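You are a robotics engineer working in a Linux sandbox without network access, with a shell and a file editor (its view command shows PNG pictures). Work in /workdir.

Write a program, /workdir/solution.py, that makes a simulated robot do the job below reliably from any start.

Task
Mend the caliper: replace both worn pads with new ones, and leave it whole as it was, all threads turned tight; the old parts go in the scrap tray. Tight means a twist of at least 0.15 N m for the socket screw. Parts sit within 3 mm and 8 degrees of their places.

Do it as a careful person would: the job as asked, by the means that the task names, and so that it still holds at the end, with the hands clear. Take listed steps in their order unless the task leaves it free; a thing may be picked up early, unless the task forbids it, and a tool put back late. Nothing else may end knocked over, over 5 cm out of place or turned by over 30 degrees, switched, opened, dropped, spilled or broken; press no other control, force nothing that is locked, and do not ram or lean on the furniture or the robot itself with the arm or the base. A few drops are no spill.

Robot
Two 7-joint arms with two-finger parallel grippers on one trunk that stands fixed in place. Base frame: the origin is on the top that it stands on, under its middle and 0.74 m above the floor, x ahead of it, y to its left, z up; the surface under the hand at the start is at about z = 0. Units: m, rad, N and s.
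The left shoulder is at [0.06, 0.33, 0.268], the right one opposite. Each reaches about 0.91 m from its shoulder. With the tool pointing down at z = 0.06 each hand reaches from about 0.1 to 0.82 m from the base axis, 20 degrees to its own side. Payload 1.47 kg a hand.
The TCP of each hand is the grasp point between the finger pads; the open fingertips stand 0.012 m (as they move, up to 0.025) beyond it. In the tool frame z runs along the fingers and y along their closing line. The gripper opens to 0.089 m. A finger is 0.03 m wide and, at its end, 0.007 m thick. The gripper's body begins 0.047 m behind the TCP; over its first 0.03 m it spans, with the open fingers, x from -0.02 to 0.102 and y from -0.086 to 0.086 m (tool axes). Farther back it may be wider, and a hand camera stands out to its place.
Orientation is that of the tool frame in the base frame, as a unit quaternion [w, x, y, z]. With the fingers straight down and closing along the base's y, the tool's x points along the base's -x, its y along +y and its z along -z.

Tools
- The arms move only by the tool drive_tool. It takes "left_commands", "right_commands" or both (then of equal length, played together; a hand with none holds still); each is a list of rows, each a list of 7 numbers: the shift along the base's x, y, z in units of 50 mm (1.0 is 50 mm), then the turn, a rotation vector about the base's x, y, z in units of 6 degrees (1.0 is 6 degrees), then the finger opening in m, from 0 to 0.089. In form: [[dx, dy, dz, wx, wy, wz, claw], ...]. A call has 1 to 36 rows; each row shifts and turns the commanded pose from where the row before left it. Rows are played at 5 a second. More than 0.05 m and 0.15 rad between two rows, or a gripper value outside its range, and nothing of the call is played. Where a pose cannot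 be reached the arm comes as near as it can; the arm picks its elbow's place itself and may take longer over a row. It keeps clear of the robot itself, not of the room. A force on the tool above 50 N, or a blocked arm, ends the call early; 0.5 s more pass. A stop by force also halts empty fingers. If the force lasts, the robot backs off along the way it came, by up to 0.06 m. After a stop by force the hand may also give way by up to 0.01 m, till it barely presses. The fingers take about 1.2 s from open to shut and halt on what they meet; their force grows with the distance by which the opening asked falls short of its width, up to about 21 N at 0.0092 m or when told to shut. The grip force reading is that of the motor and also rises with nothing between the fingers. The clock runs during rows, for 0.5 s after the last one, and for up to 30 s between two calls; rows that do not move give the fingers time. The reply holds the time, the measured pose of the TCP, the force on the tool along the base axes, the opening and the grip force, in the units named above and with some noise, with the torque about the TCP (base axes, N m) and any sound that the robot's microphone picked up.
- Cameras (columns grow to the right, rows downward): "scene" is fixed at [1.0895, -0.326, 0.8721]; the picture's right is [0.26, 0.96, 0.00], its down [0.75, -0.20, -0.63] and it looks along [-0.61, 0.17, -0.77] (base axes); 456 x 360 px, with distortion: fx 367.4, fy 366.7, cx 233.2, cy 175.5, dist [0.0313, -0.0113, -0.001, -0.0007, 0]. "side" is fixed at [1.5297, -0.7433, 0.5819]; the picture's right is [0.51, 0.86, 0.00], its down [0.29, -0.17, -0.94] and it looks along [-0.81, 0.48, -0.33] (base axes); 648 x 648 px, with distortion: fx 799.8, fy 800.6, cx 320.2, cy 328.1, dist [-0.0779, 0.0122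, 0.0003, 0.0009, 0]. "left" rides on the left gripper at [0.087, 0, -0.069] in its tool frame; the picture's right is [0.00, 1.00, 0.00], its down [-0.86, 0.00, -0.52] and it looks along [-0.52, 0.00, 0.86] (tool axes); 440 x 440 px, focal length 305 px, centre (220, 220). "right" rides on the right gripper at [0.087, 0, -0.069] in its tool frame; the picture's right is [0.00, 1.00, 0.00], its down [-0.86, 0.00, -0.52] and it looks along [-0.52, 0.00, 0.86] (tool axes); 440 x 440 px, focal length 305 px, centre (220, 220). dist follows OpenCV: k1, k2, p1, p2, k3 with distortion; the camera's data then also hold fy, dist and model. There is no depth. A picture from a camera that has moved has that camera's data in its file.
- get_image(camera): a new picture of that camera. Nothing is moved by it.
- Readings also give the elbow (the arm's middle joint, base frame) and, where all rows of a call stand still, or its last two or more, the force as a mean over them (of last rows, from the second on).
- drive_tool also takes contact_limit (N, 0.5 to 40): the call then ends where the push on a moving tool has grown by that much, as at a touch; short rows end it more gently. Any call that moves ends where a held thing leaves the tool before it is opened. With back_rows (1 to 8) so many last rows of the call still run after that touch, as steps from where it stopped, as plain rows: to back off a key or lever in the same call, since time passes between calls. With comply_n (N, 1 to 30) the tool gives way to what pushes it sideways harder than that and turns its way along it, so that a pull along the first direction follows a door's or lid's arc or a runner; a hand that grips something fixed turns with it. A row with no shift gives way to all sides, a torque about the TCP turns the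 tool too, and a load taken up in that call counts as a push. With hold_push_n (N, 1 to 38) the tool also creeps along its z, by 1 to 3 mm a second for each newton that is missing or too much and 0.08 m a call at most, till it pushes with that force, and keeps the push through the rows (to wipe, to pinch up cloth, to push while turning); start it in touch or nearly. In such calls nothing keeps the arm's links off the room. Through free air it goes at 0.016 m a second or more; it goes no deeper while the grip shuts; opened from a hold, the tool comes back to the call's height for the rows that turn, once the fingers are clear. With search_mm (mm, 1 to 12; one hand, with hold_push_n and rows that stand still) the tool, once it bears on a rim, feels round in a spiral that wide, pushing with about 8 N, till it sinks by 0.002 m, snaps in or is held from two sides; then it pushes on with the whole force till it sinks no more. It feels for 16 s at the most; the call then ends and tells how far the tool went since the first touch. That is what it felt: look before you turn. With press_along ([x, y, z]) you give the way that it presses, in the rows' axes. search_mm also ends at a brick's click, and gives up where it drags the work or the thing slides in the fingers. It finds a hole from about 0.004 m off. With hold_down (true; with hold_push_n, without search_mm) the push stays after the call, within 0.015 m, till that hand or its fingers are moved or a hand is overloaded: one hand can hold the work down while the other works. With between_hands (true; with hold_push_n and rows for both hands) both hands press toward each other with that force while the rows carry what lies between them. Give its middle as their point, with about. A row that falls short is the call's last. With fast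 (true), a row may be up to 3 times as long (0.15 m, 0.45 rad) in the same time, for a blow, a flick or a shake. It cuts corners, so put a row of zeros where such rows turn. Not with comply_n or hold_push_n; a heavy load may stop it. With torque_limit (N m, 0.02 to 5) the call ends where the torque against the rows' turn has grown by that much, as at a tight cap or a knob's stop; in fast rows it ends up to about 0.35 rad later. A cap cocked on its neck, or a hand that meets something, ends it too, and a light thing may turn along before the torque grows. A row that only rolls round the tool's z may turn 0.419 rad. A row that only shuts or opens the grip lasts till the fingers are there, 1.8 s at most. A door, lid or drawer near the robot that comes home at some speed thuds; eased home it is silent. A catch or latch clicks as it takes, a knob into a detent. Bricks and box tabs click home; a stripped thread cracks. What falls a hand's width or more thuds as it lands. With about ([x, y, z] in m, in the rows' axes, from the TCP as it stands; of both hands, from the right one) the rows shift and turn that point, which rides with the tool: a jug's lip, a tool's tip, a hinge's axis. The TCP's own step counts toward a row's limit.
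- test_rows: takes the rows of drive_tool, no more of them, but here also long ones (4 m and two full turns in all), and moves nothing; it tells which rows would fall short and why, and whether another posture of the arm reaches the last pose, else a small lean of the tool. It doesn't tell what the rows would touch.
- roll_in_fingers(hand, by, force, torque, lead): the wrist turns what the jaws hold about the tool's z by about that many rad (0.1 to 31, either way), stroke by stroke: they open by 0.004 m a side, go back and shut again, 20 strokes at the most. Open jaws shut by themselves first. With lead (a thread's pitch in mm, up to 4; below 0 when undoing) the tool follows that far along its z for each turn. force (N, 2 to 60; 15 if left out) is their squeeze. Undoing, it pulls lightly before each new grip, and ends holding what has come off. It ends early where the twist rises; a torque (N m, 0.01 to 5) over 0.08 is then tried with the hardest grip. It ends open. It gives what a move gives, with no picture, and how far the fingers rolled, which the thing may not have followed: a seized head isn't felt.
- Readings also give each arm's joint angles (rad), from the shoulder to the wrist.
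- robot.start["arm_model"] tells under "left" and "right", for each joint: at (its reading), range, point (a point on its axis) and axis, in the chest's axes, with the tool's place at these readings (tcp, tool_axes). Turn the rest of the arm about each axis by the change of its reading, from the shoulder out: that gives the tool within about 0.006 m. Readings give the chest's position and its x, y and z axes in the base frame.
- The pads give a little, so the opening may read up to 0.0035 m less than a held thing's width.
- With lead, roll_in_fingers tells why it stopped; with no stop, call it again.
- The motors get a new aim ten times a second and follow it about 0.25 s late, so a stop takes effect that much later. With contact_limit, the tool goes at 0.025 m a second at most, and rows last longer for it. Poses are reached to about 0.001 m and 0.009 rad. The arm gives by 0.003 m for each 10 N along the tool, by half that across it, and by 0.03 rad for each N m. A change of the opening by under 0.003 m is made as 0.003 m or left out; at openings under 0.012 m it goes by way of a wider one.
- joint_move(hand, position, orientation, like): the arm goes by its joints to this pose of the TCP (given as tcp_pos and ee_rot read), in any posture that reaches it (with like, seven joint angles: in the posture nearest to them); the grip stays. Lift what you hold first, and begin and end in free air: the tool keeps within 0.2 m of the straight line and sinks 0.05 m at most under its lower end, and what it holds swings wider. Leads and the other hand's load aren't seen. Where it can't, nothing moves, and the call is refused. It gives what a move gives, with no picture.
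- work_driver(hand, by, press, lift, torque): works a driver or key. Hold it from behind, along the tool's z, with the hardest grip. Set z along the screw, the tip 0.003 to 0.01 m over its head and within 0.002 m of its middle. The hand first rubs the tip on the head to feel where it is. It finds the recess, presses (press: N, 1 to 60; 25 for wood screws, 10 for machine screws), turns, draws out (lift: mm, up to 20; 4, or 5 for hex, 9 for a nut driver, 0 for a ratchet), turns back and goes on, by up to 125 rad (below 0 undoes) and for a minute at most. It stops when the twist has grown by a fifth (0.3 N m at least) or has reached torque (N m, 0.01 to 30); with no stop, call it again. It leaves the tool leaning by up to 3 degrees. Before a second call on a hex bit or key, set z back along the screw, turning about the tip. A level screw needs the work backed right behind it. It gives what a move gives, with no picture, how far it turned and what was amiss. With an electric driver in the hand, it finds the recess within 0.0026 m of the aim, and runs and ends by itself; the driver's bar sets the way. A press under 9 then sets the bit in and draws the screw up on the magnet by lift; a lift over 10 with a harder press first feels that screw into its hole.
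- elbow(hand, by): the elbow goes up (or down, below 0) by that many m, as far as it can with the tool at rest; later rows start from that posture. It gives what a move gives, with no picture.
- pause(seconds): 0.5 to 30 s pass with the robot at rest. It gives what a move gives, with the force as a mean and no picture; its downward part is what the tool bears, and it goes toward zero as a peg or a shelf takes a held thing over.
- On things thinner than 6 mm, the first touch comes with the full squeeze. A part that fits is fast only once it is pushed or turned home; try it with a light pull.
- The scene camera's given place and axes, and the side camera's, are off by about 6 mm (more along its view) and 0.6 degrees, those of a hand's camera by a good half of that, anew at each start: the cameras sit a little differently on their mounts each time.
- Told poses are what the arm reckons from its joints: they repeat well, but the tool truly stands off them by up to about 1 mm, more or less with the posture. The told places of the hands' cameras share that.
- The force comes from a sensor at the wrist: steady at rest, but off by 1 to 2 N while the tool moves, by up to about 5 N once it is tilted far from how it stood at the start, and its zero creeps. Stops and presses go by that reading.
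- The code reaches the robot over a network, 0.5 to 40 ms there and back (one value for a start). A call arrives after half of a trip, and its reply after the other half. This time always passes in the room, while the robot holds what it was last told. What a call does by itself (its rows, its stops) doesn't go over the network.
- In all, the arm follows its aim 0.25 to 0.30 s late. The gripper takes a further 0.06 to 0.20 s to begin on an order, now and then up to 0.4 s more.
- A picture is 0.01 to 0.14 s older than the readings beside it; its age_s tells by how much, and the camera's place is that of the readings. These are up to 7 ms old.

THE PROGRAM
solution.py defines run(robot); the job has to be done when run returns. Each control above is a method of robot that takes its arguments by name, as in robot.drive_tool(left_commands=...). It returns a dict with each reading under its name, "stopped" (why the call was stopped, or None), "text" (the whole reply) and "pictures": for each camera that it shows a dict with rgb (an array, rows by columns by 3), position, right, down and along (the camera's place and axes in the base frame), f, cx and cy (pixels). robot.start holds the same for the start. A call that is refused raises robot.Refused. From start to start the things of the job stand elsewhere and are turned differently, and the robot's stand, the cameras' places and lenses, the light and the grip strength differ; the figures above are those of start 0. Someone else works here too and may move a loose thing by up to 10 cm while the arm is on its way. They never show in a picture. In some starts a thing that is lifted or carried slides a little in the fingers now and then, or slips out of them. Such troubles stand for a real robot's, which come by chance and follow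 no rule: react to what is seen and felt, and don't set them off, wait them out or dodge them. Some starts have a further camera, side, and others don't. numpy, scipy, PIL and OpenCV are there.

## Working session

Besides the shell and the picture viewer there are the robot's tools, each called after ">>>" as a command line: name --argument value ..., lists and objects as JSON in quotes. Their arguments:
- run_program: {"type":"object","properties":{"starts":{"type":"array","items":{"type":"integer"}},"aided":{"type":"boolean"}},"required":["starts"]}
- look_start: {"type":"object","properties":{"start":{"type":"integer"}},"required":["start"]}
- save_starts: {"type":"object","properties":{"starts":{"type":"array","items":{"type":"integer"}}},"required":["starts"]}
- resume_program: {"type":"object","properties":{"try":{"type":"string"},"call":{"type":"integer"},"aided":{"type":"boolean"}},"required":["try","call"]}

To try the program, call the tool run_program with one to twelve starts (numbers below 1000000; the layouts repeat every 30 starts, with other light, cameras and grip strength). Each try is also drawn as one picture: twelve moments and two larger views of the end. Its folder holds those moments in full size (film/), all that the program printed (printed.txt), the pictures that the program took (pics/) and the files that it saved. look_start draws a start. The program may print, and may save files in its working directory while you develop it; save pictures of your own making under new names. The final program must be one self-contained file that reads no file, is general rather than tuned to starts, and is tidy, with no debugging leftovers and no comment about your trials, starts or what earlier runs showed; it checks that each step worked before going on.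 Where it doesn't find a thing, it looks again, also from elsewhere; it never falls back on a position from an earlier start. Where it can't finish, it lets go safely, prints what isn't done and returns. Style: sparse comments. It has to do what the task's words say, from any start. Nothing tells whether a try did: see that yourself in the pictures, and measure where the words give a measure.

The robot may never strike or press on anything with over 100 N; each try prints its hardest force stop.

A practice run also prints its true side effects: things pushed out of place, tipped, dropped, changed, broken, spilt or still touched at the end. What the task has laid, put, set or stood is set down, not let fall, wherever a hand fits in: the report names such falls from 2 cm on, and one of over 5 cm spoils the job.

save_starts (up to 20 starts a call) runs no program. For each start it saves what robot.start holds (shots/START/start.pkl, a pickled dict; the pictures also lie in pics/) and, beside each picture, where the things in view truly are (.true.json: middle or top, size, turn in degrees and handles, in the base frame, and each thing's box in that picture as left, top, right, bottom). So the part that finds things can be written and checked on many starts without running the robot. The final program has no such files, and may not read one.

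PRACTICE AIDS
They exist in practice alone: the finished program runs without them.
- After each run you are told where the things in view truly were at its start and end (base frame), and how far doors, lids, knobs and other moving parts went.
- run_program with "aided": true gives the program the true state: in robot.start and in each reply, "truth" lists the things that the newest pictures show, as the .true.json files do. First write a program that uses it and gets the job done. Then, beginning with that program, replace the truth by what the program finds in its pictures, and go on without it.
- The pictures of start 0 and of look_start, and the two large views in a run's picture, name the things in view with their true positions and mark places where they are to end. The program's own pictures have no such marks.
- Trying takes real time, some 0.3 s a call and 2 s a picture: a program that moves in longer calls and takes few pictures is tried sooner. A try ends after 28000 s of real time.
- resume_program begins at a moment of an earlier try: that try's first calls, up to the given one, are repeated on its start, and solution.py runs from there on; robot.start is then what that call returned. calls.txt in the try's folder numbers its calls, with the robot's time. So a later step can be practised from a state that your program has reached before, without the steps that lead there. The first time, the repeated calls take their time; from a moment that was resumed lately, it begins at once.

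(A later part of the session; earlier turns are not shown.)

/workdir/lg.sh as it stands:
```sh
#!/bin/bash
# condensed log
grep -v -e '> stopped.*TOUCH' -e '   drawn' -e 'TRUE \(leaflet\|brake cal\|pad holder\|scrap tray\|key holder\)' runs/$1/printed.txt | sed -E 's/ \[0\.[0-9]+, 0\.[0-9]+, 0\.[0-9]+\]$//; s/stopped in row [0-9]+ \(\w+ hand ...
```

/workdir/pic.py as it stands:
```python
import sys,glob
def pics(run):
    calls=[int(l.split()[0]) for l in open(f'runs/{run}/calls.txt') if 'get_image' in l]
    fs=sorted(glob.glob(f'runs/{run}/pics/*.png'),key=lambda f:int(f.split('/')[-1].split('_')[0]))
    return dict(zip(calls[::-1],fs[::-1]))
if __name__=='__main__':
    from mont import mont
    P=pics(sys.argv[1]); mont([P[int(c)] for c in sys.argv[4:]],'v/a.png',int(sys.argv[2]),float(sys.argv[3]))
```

```bash
cd /workdir && ./lg.sh 032_start125 170 | grep -v -e settle -e poised -e 'BINDS True' -e 'spot key' -e 'gauge wide' -e 'locate holder'  | awk -F'[][ ]' '$2>395 && $2<440' | head -50; ./lg.sh 032_start125 170 | awk -F'[][ ]' '$2>478 && $2<485'; python3 pic.py 032_start125 3 1 515 519 523 535 891 894
```

```text
[396 936s] felt -0.0007 [-0.4 0.06 2.83]
[398 940s] felt 0.0065 [-0.49 0.09 2.69]
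[401 949s] stroke [-1.2876 2.9444 6.6827] [-0.8 3.8 4.3] [0.11 0.22 0.04] [-0.216 -2.34 ] None
[404 964s] stroke [-1.0083 2.8976 7.1843] [-1.9 3.5 5.3] [0.03 0.19 0.03] [-0.122 -2.328] None
[407 979s] stroke [-0.4853 2.8467 7.3998] [-1.8 2.7 4.5] [0.05 0.28 0.04] [-0.058 -2.316] None
[410 996s] stroke [-0.4184 1.9983 7.3 ] [-0.5 2.6 4.5] [-0.02 0.08 0.04] [-0.019 -2.309] None
[413 998s] TRUE socket screw [0.525, -0.183, 0.122] -102.0
[413 998s] TRUE hex key [0.548, -0.16, 0.197] -42.0
[413 998s] gauge key 0.7541 [-1.4 -0.2 0.5 0.9 14.2 1.4] 0.018
[415 1002s] felt 0.0012 [-0.44 0.58 3.45]
[417 1006s] felt 0.0078 [-0.1 0.57 3.39]
[418 1008s] STATE 2
[418 1008s] ===== 2 put the key down
[421 1011s] TRUE socket screw [0.525, -0.183, 0.122] -104.0
[421 1011s] TRUE hex key [0.75, -0.518, 0.103] -130.0
[421 1011s] gauge key 0.7619 [-1.6 0.1 0.5 2.9 24.4 2.9] 0.018
[421 1011s] SLID
[423 1017s] lowered key 0.0002 T [0.5 0.8 0.7] [ 0.5 0. 0.2 1.5 -3.1 0.6]
[426 1020s] STATE 3
[426 1020s] ===== 3 take off the bar
[426 1020s] take bar 0.024 [ 0. 0. -1.] [ 0.4064 -0.0219 0. ]
[429 1022s] inspect bar 0.8471 [ 0.6 -0. 0.4 -6.3 -9.7 0.1]
[432 1027s] gripped 0.024 [ 0.1 0.1 -0.3 -2.8 1.9 3.4] [0.39 0.68 0.2 ]
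[433 1028s] lift stopped Tc [ 1.2 1.5 -2.8]
[437 1033s] TRUE socket screw [0.525, -0.182, 0.122] -104.0
[437 1033s] inspect bar 0.8854 [ 1.1 0.5 -0.1 -3. -4.5 -3.4]
[437 1033s] take key 0.018 [-0.34 0. -0.94] [ 0.7503 -0.5172 0.0076]
[480 1117s] felt 0.0078 [-0.47 0.17 3.07]
[482 1119s] poised [ 0.2889 0.1226 -1.4013] [ 0.1 0.5 -0.5] [-0.12 0. 0.01]
[483 1126s] <drive_tool> stopped in row 31 (right hand): the held thing left the tool; the comm
[483 1126s] TROUBLE the key has slipped out of the fingers
[484 1128s] <drive_tool> heard: thud
```

View /workdir/v/a.png

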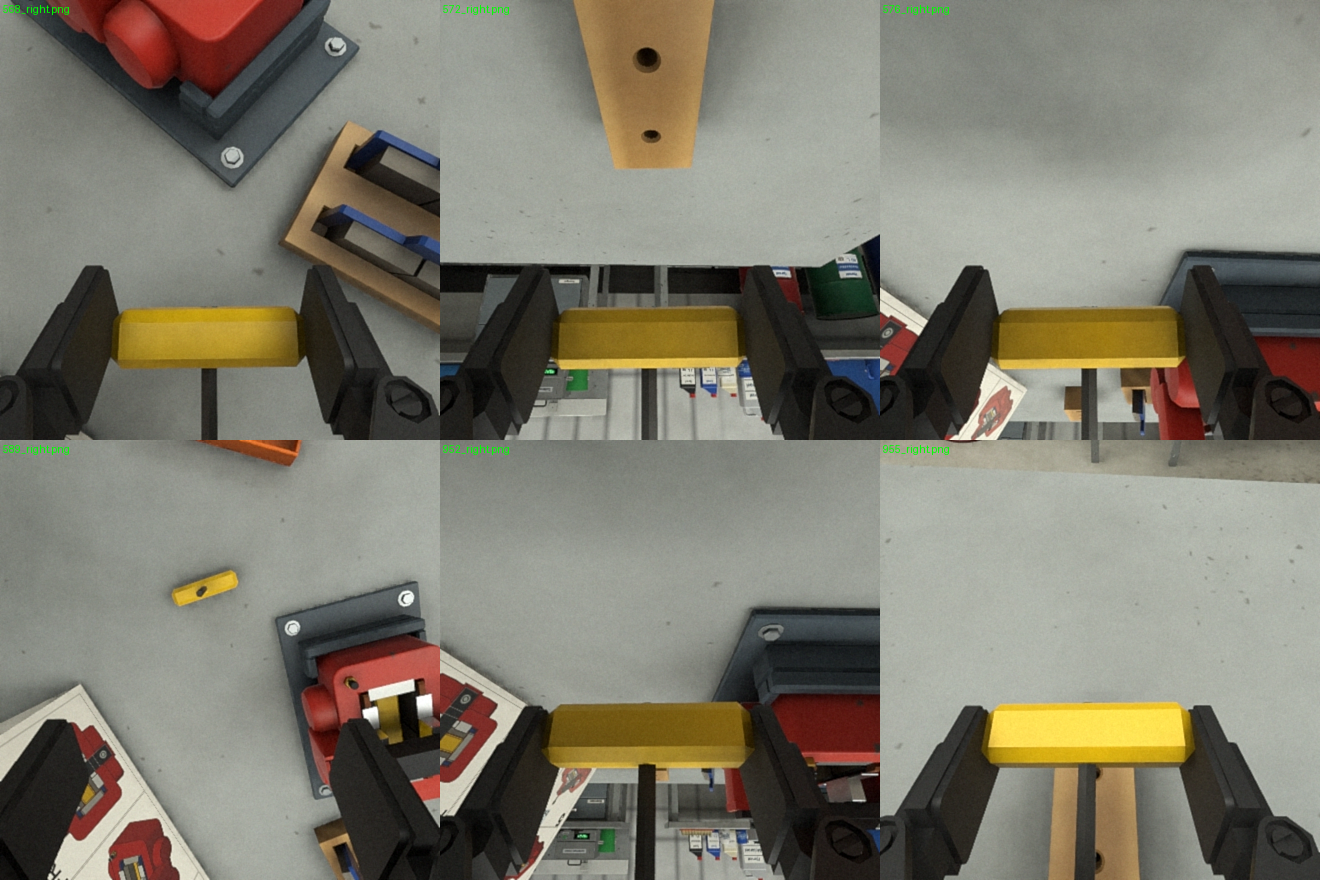

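```bash
cd /workdir && ./lg.sh 032_start149 130 | grep -e ===== -e felt -e TROUBLE -e 'gauge key' -e 'TRUE socket' -e 'heard' -e 'tighten ' -e 'lowered' -e fitted -e 'hunt' -e 'BINDS F' -e 'left the'| head -150 | cut -c1-110
```

```text
[22 29s] ===== 0 undo screw 1
[34 49s] gauge key 0.918 [-1.3 0.3 -0.2 0.2 9.9 -3.8] 0.018
[36 54s] felt 0.0004 [-1.49 0.03 3.5 ]
[38 57s] felt 0.0004 [-0.71 0.02 2.12]
[147 301s] TRUE socket screw [0.758, -0.2, 0.122] -50.0
[147 301s] gauge key 0.8833 [-0. 0. 1.2 -0.9 0.8 -3.9] 0.018
[149 305s] felt -0.0006 [-0.37 -0.11 3.25]
[151 309s] felt 0.008 [-0.55 -0.2 3.35]
[153 311s] ===== 1 undo screw 2
[156 317s] gauge key 0.8226 [-3.4 -0.1 -1. -1.3 43.9 -3.5] 0.018
[158 321s] felt 0.0008 [-1.14 0.03 3.34]
[160 325s] felt 0.0001 [-0.42 0.06 1.79]
[194 455s] TRUE socket screw [0.642, -0.2, 0.119] 3.0
[194 455s] gauge key 0.8095 [-2.1 -0.1 0.6 -1.2 32.5 -1.3] 0.018
[196 459s] gauge key 0.7937 [ 0.4 -0.2 -0.3 -2.3 -0.4 -0.2] 0.018
[198 465s] lowered key 0.0008 T [0. 0. 0.3] [ 0.2 -0.1 0.8 -1.2 0.4 -2.9]
[213 485s] gauge key 0.9265 [ -0.6 -0.1 0. -1. -39.3 -0.3] 0.018
[215 489s] felt 0.0002 [-0.72 0.16 2.99]
[217 493s] felt 0.0051 [-0.73 0.05 2.9 ]
[230 531s] TRUE socket screw [0.642, -0.2, 0.12] -117.0
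[230 531s] gauge key 0.9242 [ 0.2 0.2 0.5 -1.2 -0.1 -1.1] 0.018
[232 535s] gauge key 0.8615 [-0.9 0.1 1. -2.2 7.3 -1.1] 0.018
[237 544s] lowered key 0.0005 T [-0.2 0.2 0.3] [ 0.4 0. 0.5 -2.6 -3.4 -0.7]
[251 564s] gauge key 0.9032 [-0.6 0. 0.2 1. 2.4 -2.4] 0.018
[253 568s] felt 0.0001 [-0.4 0.32 2.94]
[255 572s] felt 0.0059 [-0.94 -0.16 3.01]
[271 610s] TRUE socket screw [0.642, -0.2, 0.121] 132.0
[271 610s] gauge key 0.8387 [-4.2 -0.1 -0.9 -2.8 50.8 -3.1] 0.018
[273 614s] felt 0.0007 [-0.7 0.05 3.17]
[275 618s] felt 0.007 [-0.78 -0.04 3.3 ]
[288 650s] TRUE socket screw [0.642, -0.2, 0.122] -106.0
[288 650s] gauge key 0.8358 [-7.2 -0.1 -2.4 0.4 87.6 -0.1] 0.018
[290 654s] felt 0.0005 [-0.51 -0.32 3.2 ]
[292 658s] felt 0.0078 [-0.21 -0.06 3.7 ]
[293 659s] ===== 2 put the key down
[296 663s] gauge key 0.8507 [ 0.1 -0.1 0.7 -0.6 1.2 0.7] 0.018
[301 672s] lowered key -0.0001 T [-0.1 0.2 0.5] [ 0.3 0.4 -0.1 -3. -1.8 0.4]
[304 675s] ===== 3 take off the bar
[314 690s] TRUE socket screw [0.671, -0.392, 0.037] -20.0
[314 690s] TRUE socket screw [0.568, -0.449, 0.037] -77.0
[317 697s] lowered bar 0.0009 T [ 0. -0.3 -2.2] [ 0.5 -0.3 0.9 -2.2 -3.8 -2.7]
[319 699s] ===== 4 take off spring 1
[322 702s] TRUE socket screw [0.67, -0.392, 0.014] -20.0
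[322 702s] TRUE socket screw [0.568, -0.449, 0.014] -77.0
[332 720s] lowered spring 1 -0.0003 T [0.5 0. 0.1] [ 0.3 0.1 -0.3 2. -2.5 -0.9]
[334 722s] ===== 5 take off spring 2
[347 744s] lowered spring 2 -0.0012 T [ 0.1 -0.3 0.6] [-0.5 0.8 -1.2 1.2 -0.9 4.1]
[349 746s] ===== 6 scrap worn pad 1
[362 768s] lowered worn pad 1 -0.0029 None [-0.3 -0.9 0.3] [-0.2 0.3 -2.9 3. 5.8 3.9]
[366 771s] ===== 7 scrap worn pad 2
[381 796s] lowered worn pad 2 -0.0019 T [ 0.5 -0.7 -1.6] [ 0.1 0.1 -1.9 3.7 3.1 -3.4]
[385 800s] ===== 8 fit new pad 1
[398 821s] lowered new pad 1 -0.0002 T [ 1. 0.3 -1.9] [-0.2 0.1 -0.2 -3. -2.6 -2.7]
[401 823s] fitted new pad 1 [ 0.4 0.2 -0.3 -0. -9.2 -2.8]
[401 823s] ===== 9 fit new pad 2
[419 852s] lowered new pad 2 -0.0013 T [ 0.6 -0.4 -1.8] [ 0.1 0.2 -1.3 1.3 2.3 3.5]
[422 855s] fitted new pad 2 [-0. -0.3 -1.4 2.9 7. 0.3]
[422 855s] ===== 10 fit spring 1
[436 876s] lowered spring 1 -0.0003 None [-0.1 -0.3 3.8] [ 1.4 -0. -0.3 3.8 -5.8 -2.3]
[439 879s] fitted spring 1 [-0.2 -0.7 -0.2 0.2 7.8 -2.6]
[439 879s] ===== 11 fit spring 2
[452 899s] lowered spring 2 -0.0007 T [ 0. -0.1 0.8] [ 0.7 0.4 -0.7 2.6 -4.3 3.5]
[455 902s] fitted spring 2 [ 0.3 0.2 -0.5 -3.4 18.4 -3.6]
[455 902s] ===== 12 fit the bar
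[466 915s] TRUE socket screw [0.759, -0.2, 0.143] -49.0
[466 915s] TRUE socket screw [0.642, -0.201, 0.143] -106.0
[468 919s] lowered bar 0.0041 T [ 0.1 -0.4 -3.2] [ 0.3 0.1 4.1 -4. -1.4 5. ]
[471 921s] TRUE socket screw [0.759, -0.201, 0.139] -30.0
[471 921s] TRUE socket screw [0.639, -0.194, 0.15] -113.0
[474 927s] lowered bar 0.0022 T [ 0.7 -0.3 -2.1] [ 0.4 -0.2 2.2 6. 3.2 -5.9]
[477 930s] TRUE socket screw [0.758, -0.2, 0.122] -16.0
[477 930s] TRUE socket screw [0.641, -0.195, 0.123] -113.0
[477 930s] fitted bar [ 0.8 -0.2 2.4 19.6 26. -3.4]
[477 930s] ===== 13 tighten screw 1
[480 936s] TRUE socket screw [0.64, -0.195, 0.123] -113.0
[489 948s] gauge key 0.8923 [-0.9 -0.1 -0.3 1.8 7.7 -1.6] 0.018
[491 953s] felt 0.0006 [ 0.14 -0.37 3.95]
[493 957s] felt 0.0077 [-0.91 -0.62 3.49]
[591 1166s] tighten 0.28 -0.0001
[592 1167s] tighten 0.37 -0.0001
[594 1170s] BINDS False [0.7 0.2 0.3] [0.08 0.05 0.07] -0.0275
[599 1175s] TRUE socket screw [0.758, -0.2, 0.114] -33.0
[599 1175s] gauge key 0.9194 [-1. -0.2 0.6 -2.5 16.9 -0.9] 0.018
[601 1179s] felt 0.0006 [-1.19 -0.53 3.23]
[603 1183s] felt 0.0005 [-0.72 -0.34 2.49]
[605 1186s] ===== 14 tighten screw 2
[608 1192s] gauge key 0.8852 [-0.5 0.1 1.3 -0.5 10.9 -1.9] 0.018
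[610 1196s] felt -0.0004 [ 0.33 -0.31 2.96]
[612 1200s] felt -0.0077 [ 0.62 -0.48 -0.34]
[621 1220s] gauge key 0.8923 [ 0.2 -0.4 0.7 -0.1 -5. -0.6] 0.018
[623 1224s] felt -0.0006 [-0.22 -0.69 3.08]
[625 1228s] felt -0.0068 [ 0.63 -0.48 -0.3 ]
[639 1266s] gauge key 0.8167 [ 13.9 -0.2 3.8 1.3 -167.5 0.3] 0.018
[641 1269s] gauge key 0.8167 [ 0.2 0. 0. -1.5 -4.9 -2.9] 0.018
[647 1276s] lowered key 0.0303 Tc [-0.4 -0.5 0.5] [ 0.2 0.1 30.3 3.6 0.2 2.4]
[650 1278s] gauge key 0.8305 [ 0.4 -0. 0.4 -2. -8.9 -0.7] 0.018
[652 1281s] lowered key 0.0301 Tc [-0.3 -0.2 -0.1] [ 0.9 -0.1 30.1 -4.2 -3.9 -3.2]
[655 1282s] gauge key 0.7797 [ 0.7 0. 0.1 -2.7 -11.1 -0.6] 0.018
[658 1286s] lowered key 0.0303 Tc [-0.4 -0.3 0.6] [ 0.2 -0.2 30.3 1.5 6.4 3.1]
[661 1288s] gauge key 0.8305 [ 0.6 0.2 -0. -1.8 -8.9 -1.1] 0.018
[667 1298s] lowered key 0.0004 T [-0.3 -0.4 0.6] [ 0.2 0.1 0.4 -2.7 -5.4 -3. ]
[679 1316s] gauge key 0.8676 [ 0.8 -0.2 -0. -1.4 -63.5 -2.7] 0.018
[683 1323s] lowered key 0.0005 T [-0.2 -0.4 0.5] [ 1.4 -0.4 0.5 1. 0.4 0.1]
[699 1344s] gauge key 0.9091 [ 1.3 -0.3 0.1 0.7 -14.6 -4.2] 0.018
[701 1347s] gauge key 0.9194 [ 1.9 0. 0.2 0.5 -18.6 -4.4] 0.018
[703 1352s] lowered key 0.001 T [-0.4 -0.1 0.8] [ 0.7 -0. 1. 2.4 0.1 1.8]
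[717 1371s] gauge key 0.9077 [ 0. -0.2 -0.4 0.4 -5.1 -3. ] 0.018
[719 1375s] felt 0.001 [-0.17 -0.58 3.26]
[721 1379s] felt -0.007 [ 0.46 -0.52 -0.12]
[730 1400s] TRUE socket screw [0.64, -0.194, 0.123] -113.0
[730 1400s] gauge key 0.8033 [ 10.3 -0. 4. 2.1 -129.5 -1.5] 0.018
[732 1404s] gauge key 0.7705 [ 1. -0. -0.5 -1. -8.5 -0.7] 0.018
[736 1411s] lowered key 0.0017 T [-0.6 -0.4 -0.3] [-0.1 -0.4 1.7 1.7 1.6 -0.6]
[750 1427s] gauge key 0.7879 [ 7.4 -0.7 -2.5 -3.8 -82.6 -5.4] 0.018
[755 1436s] lowered key -0.0006 T [-0.5 0.1 0.9] [ 0.4 -0.1 -0.6 1.5 -1.5 2.2]
[769 1456s] gauge key 0.8571 [-1.3 -0. 0.1 -0.6 12.2 -2.8] 0.018
[771 1460s] felt 0.0007 [ 0.02 -0.24 3.1 ]
[773 1465s] felt -0.0055 [ 0.5 -0.43 0.01]
[794 1521s] gauge key 0.7879 [-1.7 -0.2 -1.8 -0.5 24.8 -3.4] 0.018
[796 1524s] gauge key 0.9219 [-0.1 -0.1 -0.3 -3.4 2. -1.9] 0.018
[802 1533s] lowered key 0.0011 T [-0.2 -0.2 0.8] [0.2 0.3 1.1 3.1 2.2 4.6]
[818 1555s] gauge key 0.9219 [ 0.6 -0.1 -1. 0.8 -8.1 -4.9] 0.018
[820 1559s] felt 0.002 [-0.1 -0.35 3.21]
[822 1564s] felt -0.0077 [ 0.35 -0.41 -0.05]
[830 1583s] gauge key 0.8923 [-1.1 -0.2 1. -0.8 13.8 -2. ] 0.018
[832 1587s] felt -0.0005 [-0.44 -0.52 2.88]
[834 1591s] felt -0.0042 [ 0.58 -0.48 0.03]
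[842 1607s] TROUBLE a screw could not be turned tight
[845 1612s] gauge key 0.85 [ 12.3 -0.3 2. -3. -145.3 -0.3] 0.018
[849 1617s] gauge key 0.7541 [-0.4 -0.1 0.4 0.1 6.8 -1.3] 0.018
[855 1628s] lowered key -0.0002 T [-0.2 -1.2 0.9] [ 0.9 0.1 -0.2 5.3 3.7 -0.4]
[857 1630s] <drive_tool> heard: thud
[857 1630s] TROUBLE the key had to be left to tip over
[871 1650s] hunt key 1.5768 0.789 None [ 0.58 -0.389 0.0061] [[1.0, -0.05, 0.0], [0.0, 0.07, 1.0], [-0.04, -1.
[881 1663s] gauge key 0.7744 [-0.8 0.1 -1.7 0.6 47.1 -1.6] 0.07
[884 1671s] gauge key 0.812 [-3.2 0.2 0.2 1.1 32.6 -1.6] 0.07
[886 1677s] lowered key 0.0005 T [-0.4 -0.2 1.2] [ 0. 0. 0.5 -1.4 0.7 4.8]
[902 1699s] gauge key 0.873 [-0.7 -0. -0.6 -1.4 5.2 -0.9] 0.018
[904 1703s] felt 0.0013 [-0.01 -0.38 3.54]
[906 1707s] felt -0.0073 [ 0.58 -0.4 -0.01]
[925 1759s] gauge key 0.6757 [-18.7 -1.1 4. -14.1 219. -14.3] 0.0184
[927 1762s] gauge key 0.8452 [ -8.3 -0.7 -1.5 -12.4 81.5 5. ] 0.0184
[931 1767s] lowered key 0.0316 Tc [ 0.2 -0.2 1.1] [ 0.2 -0.2 31.6 2.7 -4.8 2.3]
[934 1768s] gauge key 0.7349 [-0.3 -0.2 0.3 -0.3 4.3 1.1] 0.018
[940 1775s] lowered key 0.0316 Tc [-0.1 -0.2 1. ] [-0.6 0.3 31.6 -0.4 4.5 2.6]
[943 1777s] gauge key 0.7349 [-0.4 -0.5 0.3 0.2 5.3 1.3] 0.018
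[949 1784s] lowered key 0.0314 Tc [0.1 0.1 0.8] [ 0.6 0.2 31.4 -0.3 4.4 -8.1]
[952 1785s] gauge key 0.8193 [ 0.2 -0.4 0.2 2.3 -1.4 0.2] 0.018
[955 1792s] lowered key 0.0017 T [ 0.2 -0.1 0.9] [ 1. 0.4 1.7 -2.8 -3.3 2.3]
[971 1813s] gauge key 0.875 [-0.5 -0.1 -2.9 -0.8 5.2 -3.6] 0.018
```

```bash
cd /workdir && ./lg.sh 032_start149 170 | awk -F'[][ ]' '$2>=455 && $2<481' | grep -v 'TRUE \(new\|pad\|worn\)'; grep -e 'TRUE socket' runs/032_start149/printed.txt | awk -F'[][ ]' '$2>=455 && $2<500'; python3 pic.py 032_start149 3 1 466 471 477 480 608 730
```

```text
[455 902s] inspect spring 2 0.8925 [-0.4 -0.2 0.1 -6. 22.7 -7.1]
[455 902s] fitted spring 2 [ 0.3 0.2 -0.5 -3.4 18.4 -3.6]
[455 902s] STATE 12
[455 902s] ===== 12 fit the bar
[455 902s] take bar 0.024 [ 0. 0. -1.] [ 0.6992 -0.1993 0.1087]
[458 905s] locate bar 0.9172 [-0.4 -0. 0.6 -0.2 2.7 -2.5]
[460 906s] locate bar 0.8881 [-0. 0.2 -0.2 -0.2 1.7 -0.6]
[462 910s] gripped 0.024 [ 0.3 0. -0.7 -0.2 -1.3 -3.3] [ 0.24 -0.22 0.07]
[466 915s] TRUE retaining bar [0.7, -0.2, 0.147] 90.0
[466 915s] TRUE socket screw [0.759, -0.2, 0.143] -49.0
[466 915s] TRUE socket screw [0.642, -0.201, 0.143] -106.0
[466 915s] gauge bar 0.6941 [-0.1 0.2 -0.2 -1.3 2.3 -2.4] 0.024
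[468 919s] lowered bar 0.0041 T [ 0.1 -0.4 -3.2] [ 0.3 0.1 4.1 -4. -1.4 5. ]
[471 921s] TRUE retaining bar [0.7, -0.2, 0.148] 90.0
[471 921s] TRUE socket screw [0.759, -0.201, 0.139] -30.0
[471 921s] TRUE socket screw [0.639, -0.194, 0.15] -113.0
[471 921s] gauge wide -4 0.5294 0.7108 [-1. -0.3 -0.5 0.6 83.2 -0.9]
[471 921s] gauge bar 0.7108 [ 1. 0.3 -0.5 -0.1 -83.2 -1.4] 0.024
[471 921s] SLID
[472 922s] settle [ 0.7683 -0.1411 -1.277 ]
[474 927s] lowered bar 0.0022 T [ 0.7 -0.3 -2.1] [ 0.4 -0.2 2.2 6. 3.2 -5.9]
[477 930s] TRUE retaining bar [0.701, -0.201, 0.121] 90.0
[477 930s] TRUE socket screw [0.758, -0.2, 0.122] -16.0
[477 930s] TRUE socket screw [0.641, -0.195, 0.123] -113.0
[477 930s] inspect bar 0.8854 [ 0.4 0. 0.2 13.7 22.8 2.6]
[477 930s] fitted bar [ 0.8 -0.2 2.4 19.6 26. -3.4]
[477 930s] STATE 13
[477 930s] ===== 13 tighten screw 1
[477 930s] take key 0.018 [-0.34 0. -0.94] [ 0.4666 -0.5379 0.0053]
[480 936s] TRUE retaining bar [0.701, -0.201, 0.119] 90.0
[480 936s] TRUE socket screw [0.64, -0.195, 0.123] -113.0
[480 936s] locate holder 0.8726 [-0.3 -0.1 0.2 1.8 -4.4 -2.5]
[480 936s] inspect key 0.8871 [-0.2 0. -0.1 0.6 -1.6 4.2]
[466 915s]      TRUE socket screw [0.759, -0.2, 0.143] -49.0 [0.013, 0.013, 0.028]
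[466 915s]      TRUE socket screw [0.642, -0.201, 0.143] -106.0 [0.013, 0.013, 0.028]
[471 921s]      TRUE socket screw [0.759, -0.201, 0.139] -30.0 [0.013, 0.013, 0.028]
[471 921s]      TRUE socket screw [0.639, -0.194, 0.15] -113.0 [0.013, 0.013, 0.028]
[477 930s]      TRUE socket screw [0.758, -0.2, 0.122] -16.0 [0.013, 0.013, 0.028]
[477 930s]      TRUE socket screw [0.641, -0.195, 0.123] -113.0 [0.013, 0.013, 0.028]
[480 936s]      TRUE socket screw [0.64, -0.195, 0.123] -113.0 [0.013, 0.013, 0.028]
```

View /workdir/v/a.png

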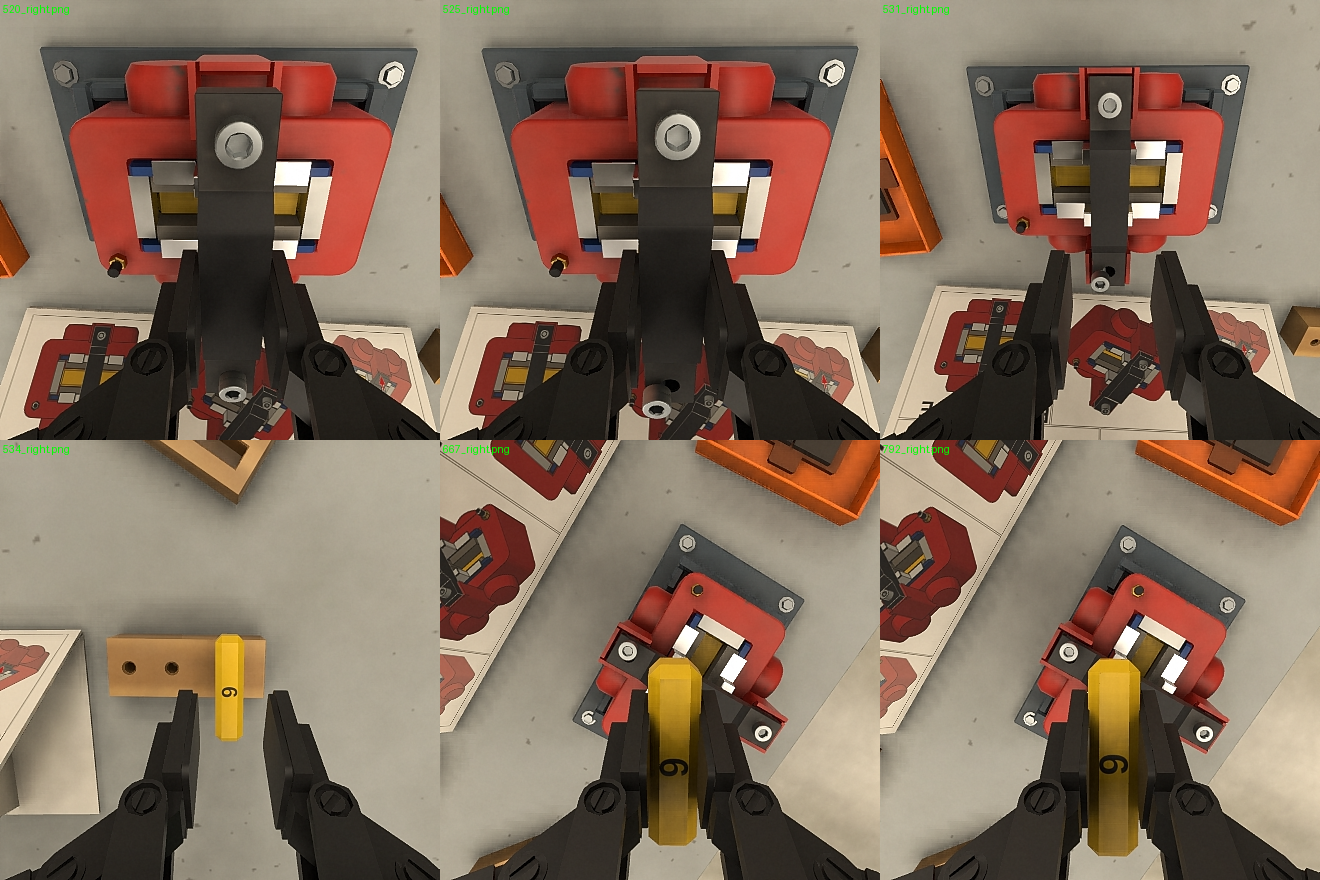

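```bash
cd /workdir && python3 - <<'EOF'
from PIL import Image
import glob
P='runs/032_start149/pics/'
def c(n,box): return Image.open(P+n).crop(box).resize((440,440),Image.LANCZOS)
ims=[c('520_right.png',(180,340,280,440)),c('525_right.png',(170,340,270,440)),c('531_right.png',(180,235,260,315)),c('667_right.png',(150,175,230,255)),c('792_right.png',(150,175,230,255)),c('667_right.png',(285,255,365,335))]
W=Image.new('RGB',(1320,880))
for i,m in enumerate(ims): W.paste(m,(i%3*440,i//3*440))
W.save('v/a.png')
EOF
sed -n '465,478p' runs/032_start149/calls.txt | cut -c1-260; grep -h -e "lowered bar" -e "fitted bar" runs/0{1,2,3}*/printed.txt | cut -c1-160 | sed -E 's/stopped in row [0-9]+ \(\w+ hand\): TOUCHu/T/; s/  +/ /g'
```

```text
465 915.0 s joint_move
466 915.0 s get_image
467 915.9 s drive_tool
468 919.4 s drive_tool
469 920.6 s drive_tool
470 921.4 s drive_tool
471 921.4 s get_image
472 922.3 s drive_tool
473 923.3 s drive_tool
474 927.3 s drive_tool
475 928.7 s drive_tool
476 930.1 s drive_tool
477 930.1 s get_image
478 935.6 s joint_move
[160 464s] lowered bar 0.0002 stopped in row 23 (right hand): the force on the tool changed by as much as was asked; the commanded pose now lies on the row's li
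[129 298s] lowered bar 0.0006 T [-0.4 0. -1.1] [ 0.4 -0.2 0.6 -4.5 -1.5 2.6]
[294 540s] lowered bar 0.0005 T [-1.5 -0.4 1.6] [ 0.2 0.7 0.5 5. -3.3 2.4]
[297 542s] fitted bar [-0.1 -0.4 0.5 -4.2 0.9 -0.7]
[139 306s] lowered bar 0.0004 Tc [-0.3 0.2 -2.2] [ 0.4 0.6 0.4 0.4 -4.7 0.7]
[311 568s] lowered bar -0.0003 Tc [-0.9 0.6 -3. ] [ 0.2 -0.3 -0.3 -1.9 -0. 2.5]
[314 571s] fitted bar [ 0.2 -0.5 0. -0.2 10.2 -0.8]
[136 311s] lowered bar 0.0019 T [-0.6 0.7 -2.4] [-0.4 0.2 1.9 1.8 3. -3. ]
[347 622s] lowered bar -0.0 T [-0.8 0. -1.7] [ 0.1 0. -0. 0.7 -0.7 -1.9]
[350 625s] fitted bar [-0.5 -0.6 0. 3.7 12.3 -0.7]
[139 281s] lowered bar 0.0002 Tc [ 0. -0.8 -3.4] [-0.5 0.5 0.2 2. -0.9 -0.1]
[346 578s] lowered bar -0.0003 Tc [ 0.1 -0.4 -3. ] [ 0.3 -0.3 -0.3 -6.4 -2.3 -2.7]
[349 581s] fitted bar [ 0.2 -0.9 0.5 0.4 9.9 0.6]
[211 375s] lowered bar 0.0017 T [ 0.1 0. -2.2] [ 0.7 0.1 1.7 4.3 -0.8 -0.8]
[167 326s] lowered bar 0.0002 Tc [ 0. -0.8 -2.5] [ 1. 0. 0.2 0.7 -4.5 1.9]
[261 455s] lowered bar 0.0005 T [-0.4 0. -1.7] [ 0.6 0.2 0.5 1.9 -2.8 -0.7]
[414 673s] lowered bar 0.0005 T [-0.5 -0.1 -2.5] [ 0.5 0. 0.5 -0.1 3.2 -1.9]
[417 676s] fitted bar [ 0.6 0.1 0.4 6.3 1.2 -1.5]
[144 294s] lowered bar 0.0013 T [ 0.2 0.1 -2.3] [ 0.3 0.3 1.3 2. -0.2 5.8]
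[313 537s] lowered bar -0.0006 T [-0.5 -0.2 -2. ] [ 0. 0.2 -0.6 0. -1.3 -2.3]
[316 540s] fitted bar [ 0.3 -0.2 0.3 0.3 -7.2 -1.3]
[266 616s] lowered bar 0.0007 T [ 0. 0.3 -0.8] [ 0.5 0. 0.7 2. -5.9 2.2]
[157 307s] lowered bar 0.001 Tc [ 0.4 -0.7 -2.2] [ 0.2 0. 1. -3. -6.4 -1.3]
[341 563s] lowered bar -0.0003 Tc [ 0.6 -1. -1.7] [ 0.5 -0.5 -0.3 0.3 2.3 -0.2]
[344 566s] fitted bar [ 0.3 -0.1 -0.1 -4.8 9.8 0.4]
[162 314s] lowered bar 0.001 T [ 0.6 0.8 -3. ] [-0.4 0.2 1. 2. -1.2 -0.1]
[319 543s] lowered bar -0.0 T [ 0.4 1. -2.6] [ 0.4 0.1 -0. 4.3 -2.7 1.6]
[322 546s] fitted bar [ 0.3 0.5 0.1 1.6 4.6 -0.9]
[317 697s] lowered bar 0.0009 T [ 0. -0.3 -2.2] [ 0.5 -0.3 0.9 -2.2 -3.8 -2.7]
[468 919s] lowered bar 0.0041 T [ 0.1 -0.4 -3.2] [ 0.3 0.1 4.1 -4. -1.4 5. ]
[474 927s] lowered bar 0.0022 T [ 0.7 -0.3 -2.1] [ 0.4 -0.2 2.2 6. 3.2 -5.9]
[477 930s] fitted bar [ 0.8 -0.2 2.4 19.6 26. -3.4]
```

View /workdir/v/a.png

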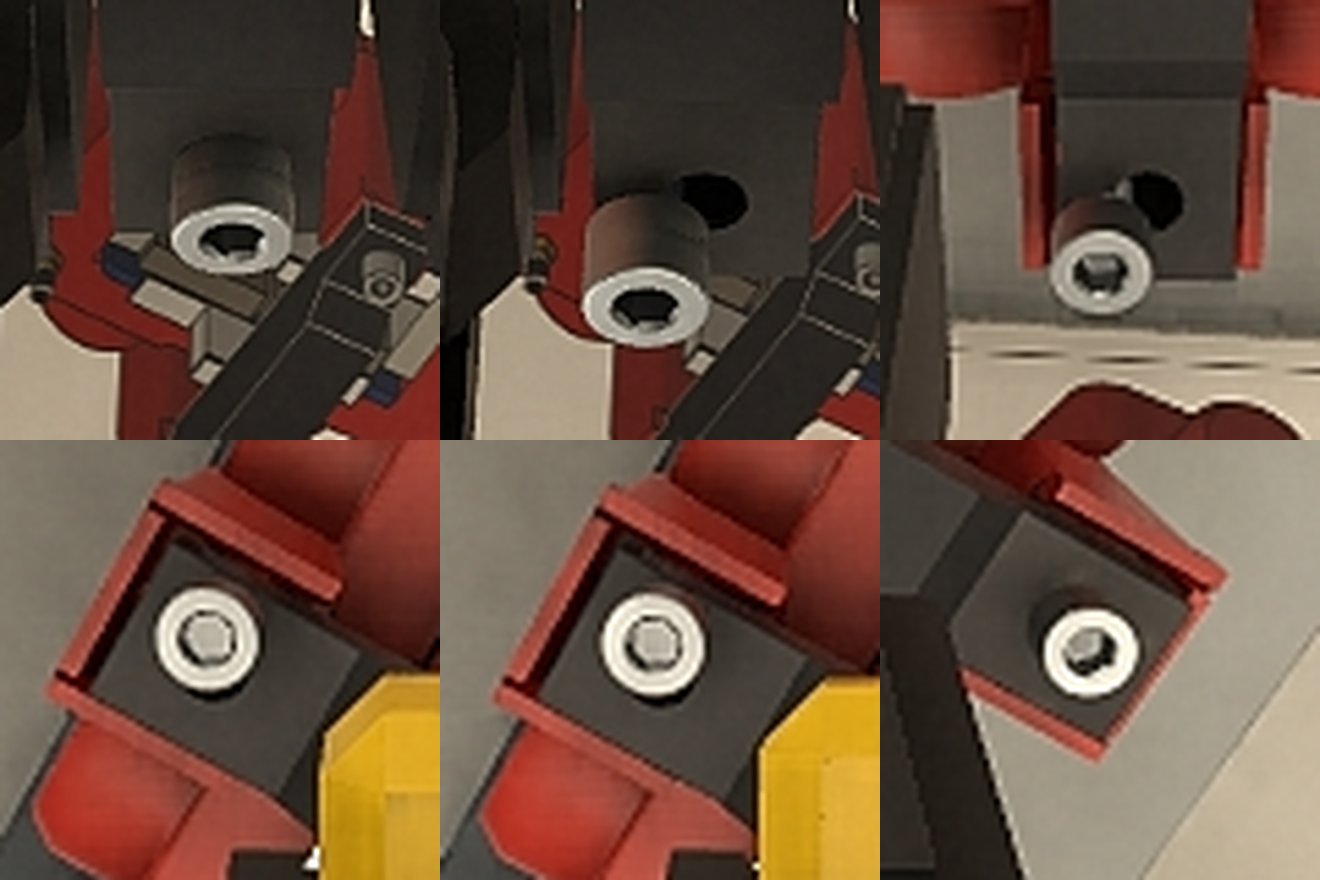

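```bash
cd /workdir && for r in runs/0{19,20,21,22,28,29,30,32}*; do echo "== $r"; grep -h -e "slipped" -e 'heard' -e 'TROUBLE' $r/printed.txt | cut -c1-110 | head -6; grep -h -B1 "SLID" $r/printed.txt | grep gauge | grep -v 'gauge key' | sed -E 's/  +/ /g' | cut -c1-110; done
```

```text
== runs/019_start61
== runs/019_start62
== runs/019_start65
== runs/019_start68
== runs/019_start73
== runs/019_start76
== runs/019_start80
== runs/019_start81
== runs/019_start82
[48 102s]   <joint_move> heard: thud | stopped (right hand): the held thing left the tool; the commanded pose 
    raise Trouble(f'the {self.held.name} has slipped out of the fingers')
<run_path>.Trouble: the new pad 1 has slipped out of the fingers
== runs/019_start88
== runs/019_start89
== runs/020_start104
== runs/020_start62
[52 72s] gauge new pad 1 0.783 [ 0.8 -0. 0.1 -0.9 -21.4 -2.7] 0.0299
== runs/020_start67
== runs/020_start68
== runs/020_start73
== runs/020_start76
== runs/020_start80
== runs/020_start81
== runs/020_start88
== runs/020_start89
== runs/021_start111
[223 398s] TROUBLE the arm was stopped: stopped in row 4 (left hand): the force on the tool passed its limit a
[237 422s] TROUBLE the tray is not to be found
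[180 344s] gauge worn pad 1 0.7353 [ 1.4 0.7 2.2 7.5 -44.2 6.4] 0.0301 False
[197 371s] gauge worn pad 2 0.8229 [ -5.2 0.2 -18.3 2.3 245.7 2.8] 0.0301 False
[199 372s] gauge worn pad 2 0.8021 [-1.5 -0.3 -5.6 -0.7 94.8 -1.9] 0.0301 False
[201 372s] gauge worn pad 2 0.8229 [-0.3 0.4 -2.2 -1.4 34.5 5.3] 0.0301 False
[208 379s] gauge worn pad 2 0.8333 [-0.4 -0.2 -1.2 1.4 23.1 -2.7] 0.0301 False
[214 384s] gauge worn pad 2 0.8229 [-0.6 -0. -2.1 0.1 36.8 0. ] 0.0301 False
[220 394s] gauge worn pad 2 0.5588 [ -3. -0.1 -12.3 -0.8 214. -4.2] 0.0301 False
[226 402s] gauge worn pad 2 0.7245 [-34.7 0.1 -14.8 1.4 591.5 6.4] 0.0301 False
[260 461s] gauge new pad 1 0.8095 [ 1.2 -0.2 0.3 -0.9 -32.7 0. ] 0.0301 False
== runs/021_start112
[94 172s] TROUBLE the key has slipped out of the fingers
[278 471s] TROUBLE the worn pad 2 has slipped out of the fingers
[311 520s] TROUBLE the worn pad 2 could not be gripped
[339 562s] TROUBLE the worn pad 2 could not be gripped
[367 618s] TROUBLE the worn pad 2 could not be gripped
[395 675s] TROUBLE the worn pad 2 could not be gripped
[242 415s] gauge spring 2 0.82 [ 0.4 -0.1 -2. 1.1 -6.3 -2.5] 0.0357 False
[263 444s] gauge worn pad 1 0.75 [ 0.4 0.2 -0.2 2.2 -22. -1.5] 0.0299 False
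== runs/022_start112
[279 468s] TROUBLE the worn pad 2 has slipped out of the fingers
[319 532s]   <drive_tool> heard: thud
[320 533s] TROUBLE the new pad 1 has slipped out of the fingers
[398 636s] TROUBLE no grip suits the new pad 1
[469 725s] TROUBLE no grip suits the new pad 1
[538 812s] TROUBLE no grip suits the new pad 1
[297 500s] gauge worn pad 2 0.7658 [ 0.5 0.4 -0.4 6. -24. -1. ] 0.0299 False
[412 651s] gauge new pad 1 0.814 [ 0.2 -0.3 -5.1 -34.5 -1.6 1.8] 0.068 False
== runs/028_start121
[232 406s] TROUBLE the bar has slipped out of the fingers
[273 470s] gauge spring 1 0.8696 [ 0.4 0.3 -0.4 1. -30.7 1.4] 0.0357 False
[287 491s] gauge spring 2 0.8298 [ 0. -0.1 -2.5 2. -21.8 -7.4] 0.0357 False
[318 541s] gauge worn pad 2 0.7248 [ 1.4 -0.6 -0.7 -5.8 -33.1 -1.3] 0.03 False
[342 574s] gauge new pad 1 0.7778 [ 0.4 -0. 0.6 -0.5 -24.1 -2.2] 0.03 False
== runs/028_start134
[38 58s] TROUBLE row 4 steps farther than a row can; nothing moved
[63 99s] TROUBLE row 4 steps farther than a row can; nothing moved
[91 144s] TROUBLE row 4 steps farther than a row can; nothing moved
[119 188s] TROUBLE row 4 steps farther than a row can; nothing moved
[147 234s] TROUBLE row 4 steps farther than a row can; nothing moved
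[172 275s] TROUBLE row 4 steps farther than a row can; nothing moved
== runs/029_start0
== runs/030_start128
[191 363s] gauge worn pad 1 0.7879 [ 3.2 0. -4.5 1.2 -82.8 -0.2] 0.03 False
[251 452s] gauge new pad 2 0.8312 [ 1.6 -0. -1.8 -0.7 -21.2 0.6] 0.0047 False
== runs/030_start134
[248 526s] TROUBLE a screw could not be turned out
[384 928s] TROUBLE the bar has slipped out of the fingers
[413 972s] TROUBLE the bar has slipped out of the fingers
[441 1012s] TROUBLE the bar has slipped out of the fingers
[470 1056s] TROUBLE the bar has slipped out of the fingers
[499 1102s] TROUBLE the bar has slipped out of the fingers
== runs/032_start122
[187 351s] gauge spring 2 0.8043 [ 0.4 0. 0.1 1.3 -22.3 -0.9] 0.0356
[202 376s] gauge worn pad 1 0.8182 [ 3.5 -0.4 -4.8 -2.9 -93. 2.5] 0.0301
[223 405s] gauge worn pad 2 0.6952 [ 1.3 -0.5 -1.5 -6. -39.9 0.7] 0.0301
[299 504s] gauge spring 1 0.8627 [ -0.2 -0.2 0.7 -2.7 -28.3 -0.2] 0.0356
== runs/032_start123
[515 884s] TROUBLE a screw could not be turned tight
[204 376s] gauge worn pad 1 0.7526 [ 5. 0.1 -7.6 2.3 -149.2 -1.4] 0.03
[221 403s] gauge worn pad 2 0.6636 [ 12.2 -0. -15.4 -0.7 -315.4 -1.8] 0.03
[296 508s] gauge spring 2 0.8864 [ 0.6 -0.1 0.3 1.7 -22.2 -4.4] 0.0355
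== runs/032_start125
[212 470s] TROUBLE a screw could not be turned out
[483 1126s] TROUBLE the key has slipped out of the fingers
[484 1128s]   <drive_tool> heard: thud
[531 1197s] TROUBLE the key had to be left to tip over
[621 1340s] TROUBLE the key is not where it was
[711 1478s] TROUBLE the key is not where it was
== runs/032_start149
[842 1607s] TROUBLE a screw could not be turned tight
[857 1630s]   <drive_tool> heard: thud
[857 1630s] TROUBLE the key had to be left to tip over
[1164 2217s] TROUBLE a screw could not be turned tight
[1177 2236s] TROUBLE the key had to be left to tip over
[1222 2309s]   <joint_move> heard: thud | stopped (right hand): the held thing left the tool; the commanded po
[344 735s] gauge spring 2 0.7826 [-0. -0.1 -0.3 -5.1 21.3 4.8] 0.0356
[360 761s] gauge worn pad 1 0.8125 [-1.3 0. 1.6 -2.2 24.1 -1.7] 0.03
[434 870s] gauge spring 1 0.8478 [-0.1 0. -0.4 -0.5 22.2 0.3] 0.0356
[450 892s] gauge spring 2 0.8478 [ 0. -0. -0.7 -2.2 24.2 1. ] 0.0356
[471 921s] gauge bar 0.7108 [ 1. 0.3 -0.5 -0.1 -83.2 -1.4] 0.024
```

```bash
cd /workdir && ./lg.sh 032_start123 130 | grep -e ===== -e felt -e TROUBLE -e 'gauge key' -e 'stroke' -e 'lowered key' -e 'BINDS F' | sed -E 's/\] \[.*None$/]/' | cut -c1-90 | awk -F'[][ ]' '$2<260' | head -90
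```

```text
[21 26s] ===== 0 undo screw 1
[33 48s] gauge key 0.7671 [-0.2 -0.4 0.3 -3.7 3.9 -0.3] 0.0181
[35 52s] felt -0.0004 [-0.67 -0.36 3.19]
[37 56s] felt 0.0003 [-0.28 -0.3 2.2 ]
[41 63s] stroke [0.5889 0.3321 0.6194]
[44 72s] stroke [0.8131 0.6322 1.8192]
[48 81s] stroke [0.2764 0.1452 2.5199]
[51 90s] stroke [0.389 0.1318 3.6194]
[55 99s] stroke [0.2903 0.5547 4.6198]
[60 110s] stroke [0.4121 0.6834 5.6206]
[64 120s] stroke [0.4005 0.3958 6.7199]
[68 129s] stroke [0.4254 0.8203 7.1194]
[72 139s] stroke [0.4124 0.7072 6.9195]
[77 144s] gauge key 0.7945 [ 0.6 -0. 0.7 1. -8.3 -0.9] 0.0181
[79 148s] felt -0.0004 [-0.57 -0.26 2.93]
[81 152s] felt 0.0078 [-0.32 -0.01 3.18]
[82 154s] ===== 1 undo screw 2
[85 162s] gauge key 0.7606 [ 0.2 0.2 -1.9 2.2 -7.5 -1. ] 0.0181
[87 166s] felt 0.0014 [-0.73 -0.01 3.57]
[89 170s] felt 0.0004 [-0.25 0.17 1.67]
[93 177s] stroke [-0.077 -0.0328 0.6452]
[98 187s] stroke [-0.0551 0.2318 1.6507]
[102 197s] stroke [-0.0627 0.2083 2.6485]
[105 205s] stroke [0.0578 0.4012 3.5483]
[108 214s] stroke [0.0306 0.3869 4.7467]
[112 224s] stroke [-0.0287 0.0735 5.2466]
[116 233s] stroke [-0.1418 0.2024 6.4483]
[119 242s] stroke [-0.0216 0.494 6.9485]
[123 252s] stroke [0.4704 0.3046 6.844 ]
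[127 261s] stroke [0.5769 0.5246 6.9447]
[131 266s] gauge key 0.7465 [ 0.6 -0.2 1.5 -1.4 -2.9 0.7] 0.0181
[133 270s] felt -0.0006 [-0.49 0.35 2.45]
[135 274s] felt 0.0078 [-0.25 0.54 3.29]
[137 277s] ===== 2 put the key down
[140 280s] gauge key 0.8493 [-0.5 0. 0.2 0.8 10. -0.2] 0.0181
[146 291s] lowered key 0.0003 T [ 0.6 0.9 -0.2] [1. 0.6 0.3 4.1 2.8 0.2]
[149 293s] ===== 3 take off the bar
[164 317s] ===== 4 take off spring 1
[179 339s] ===== 5 take off spring 2
[193 360s] ===== 6 scrap worn pad 1
[210 387s] ===== 7 scrap worn pad 2
[229 416s] ===== 8 fit new pad 1
[247 443s] ===== 9 fit new pad 2
```

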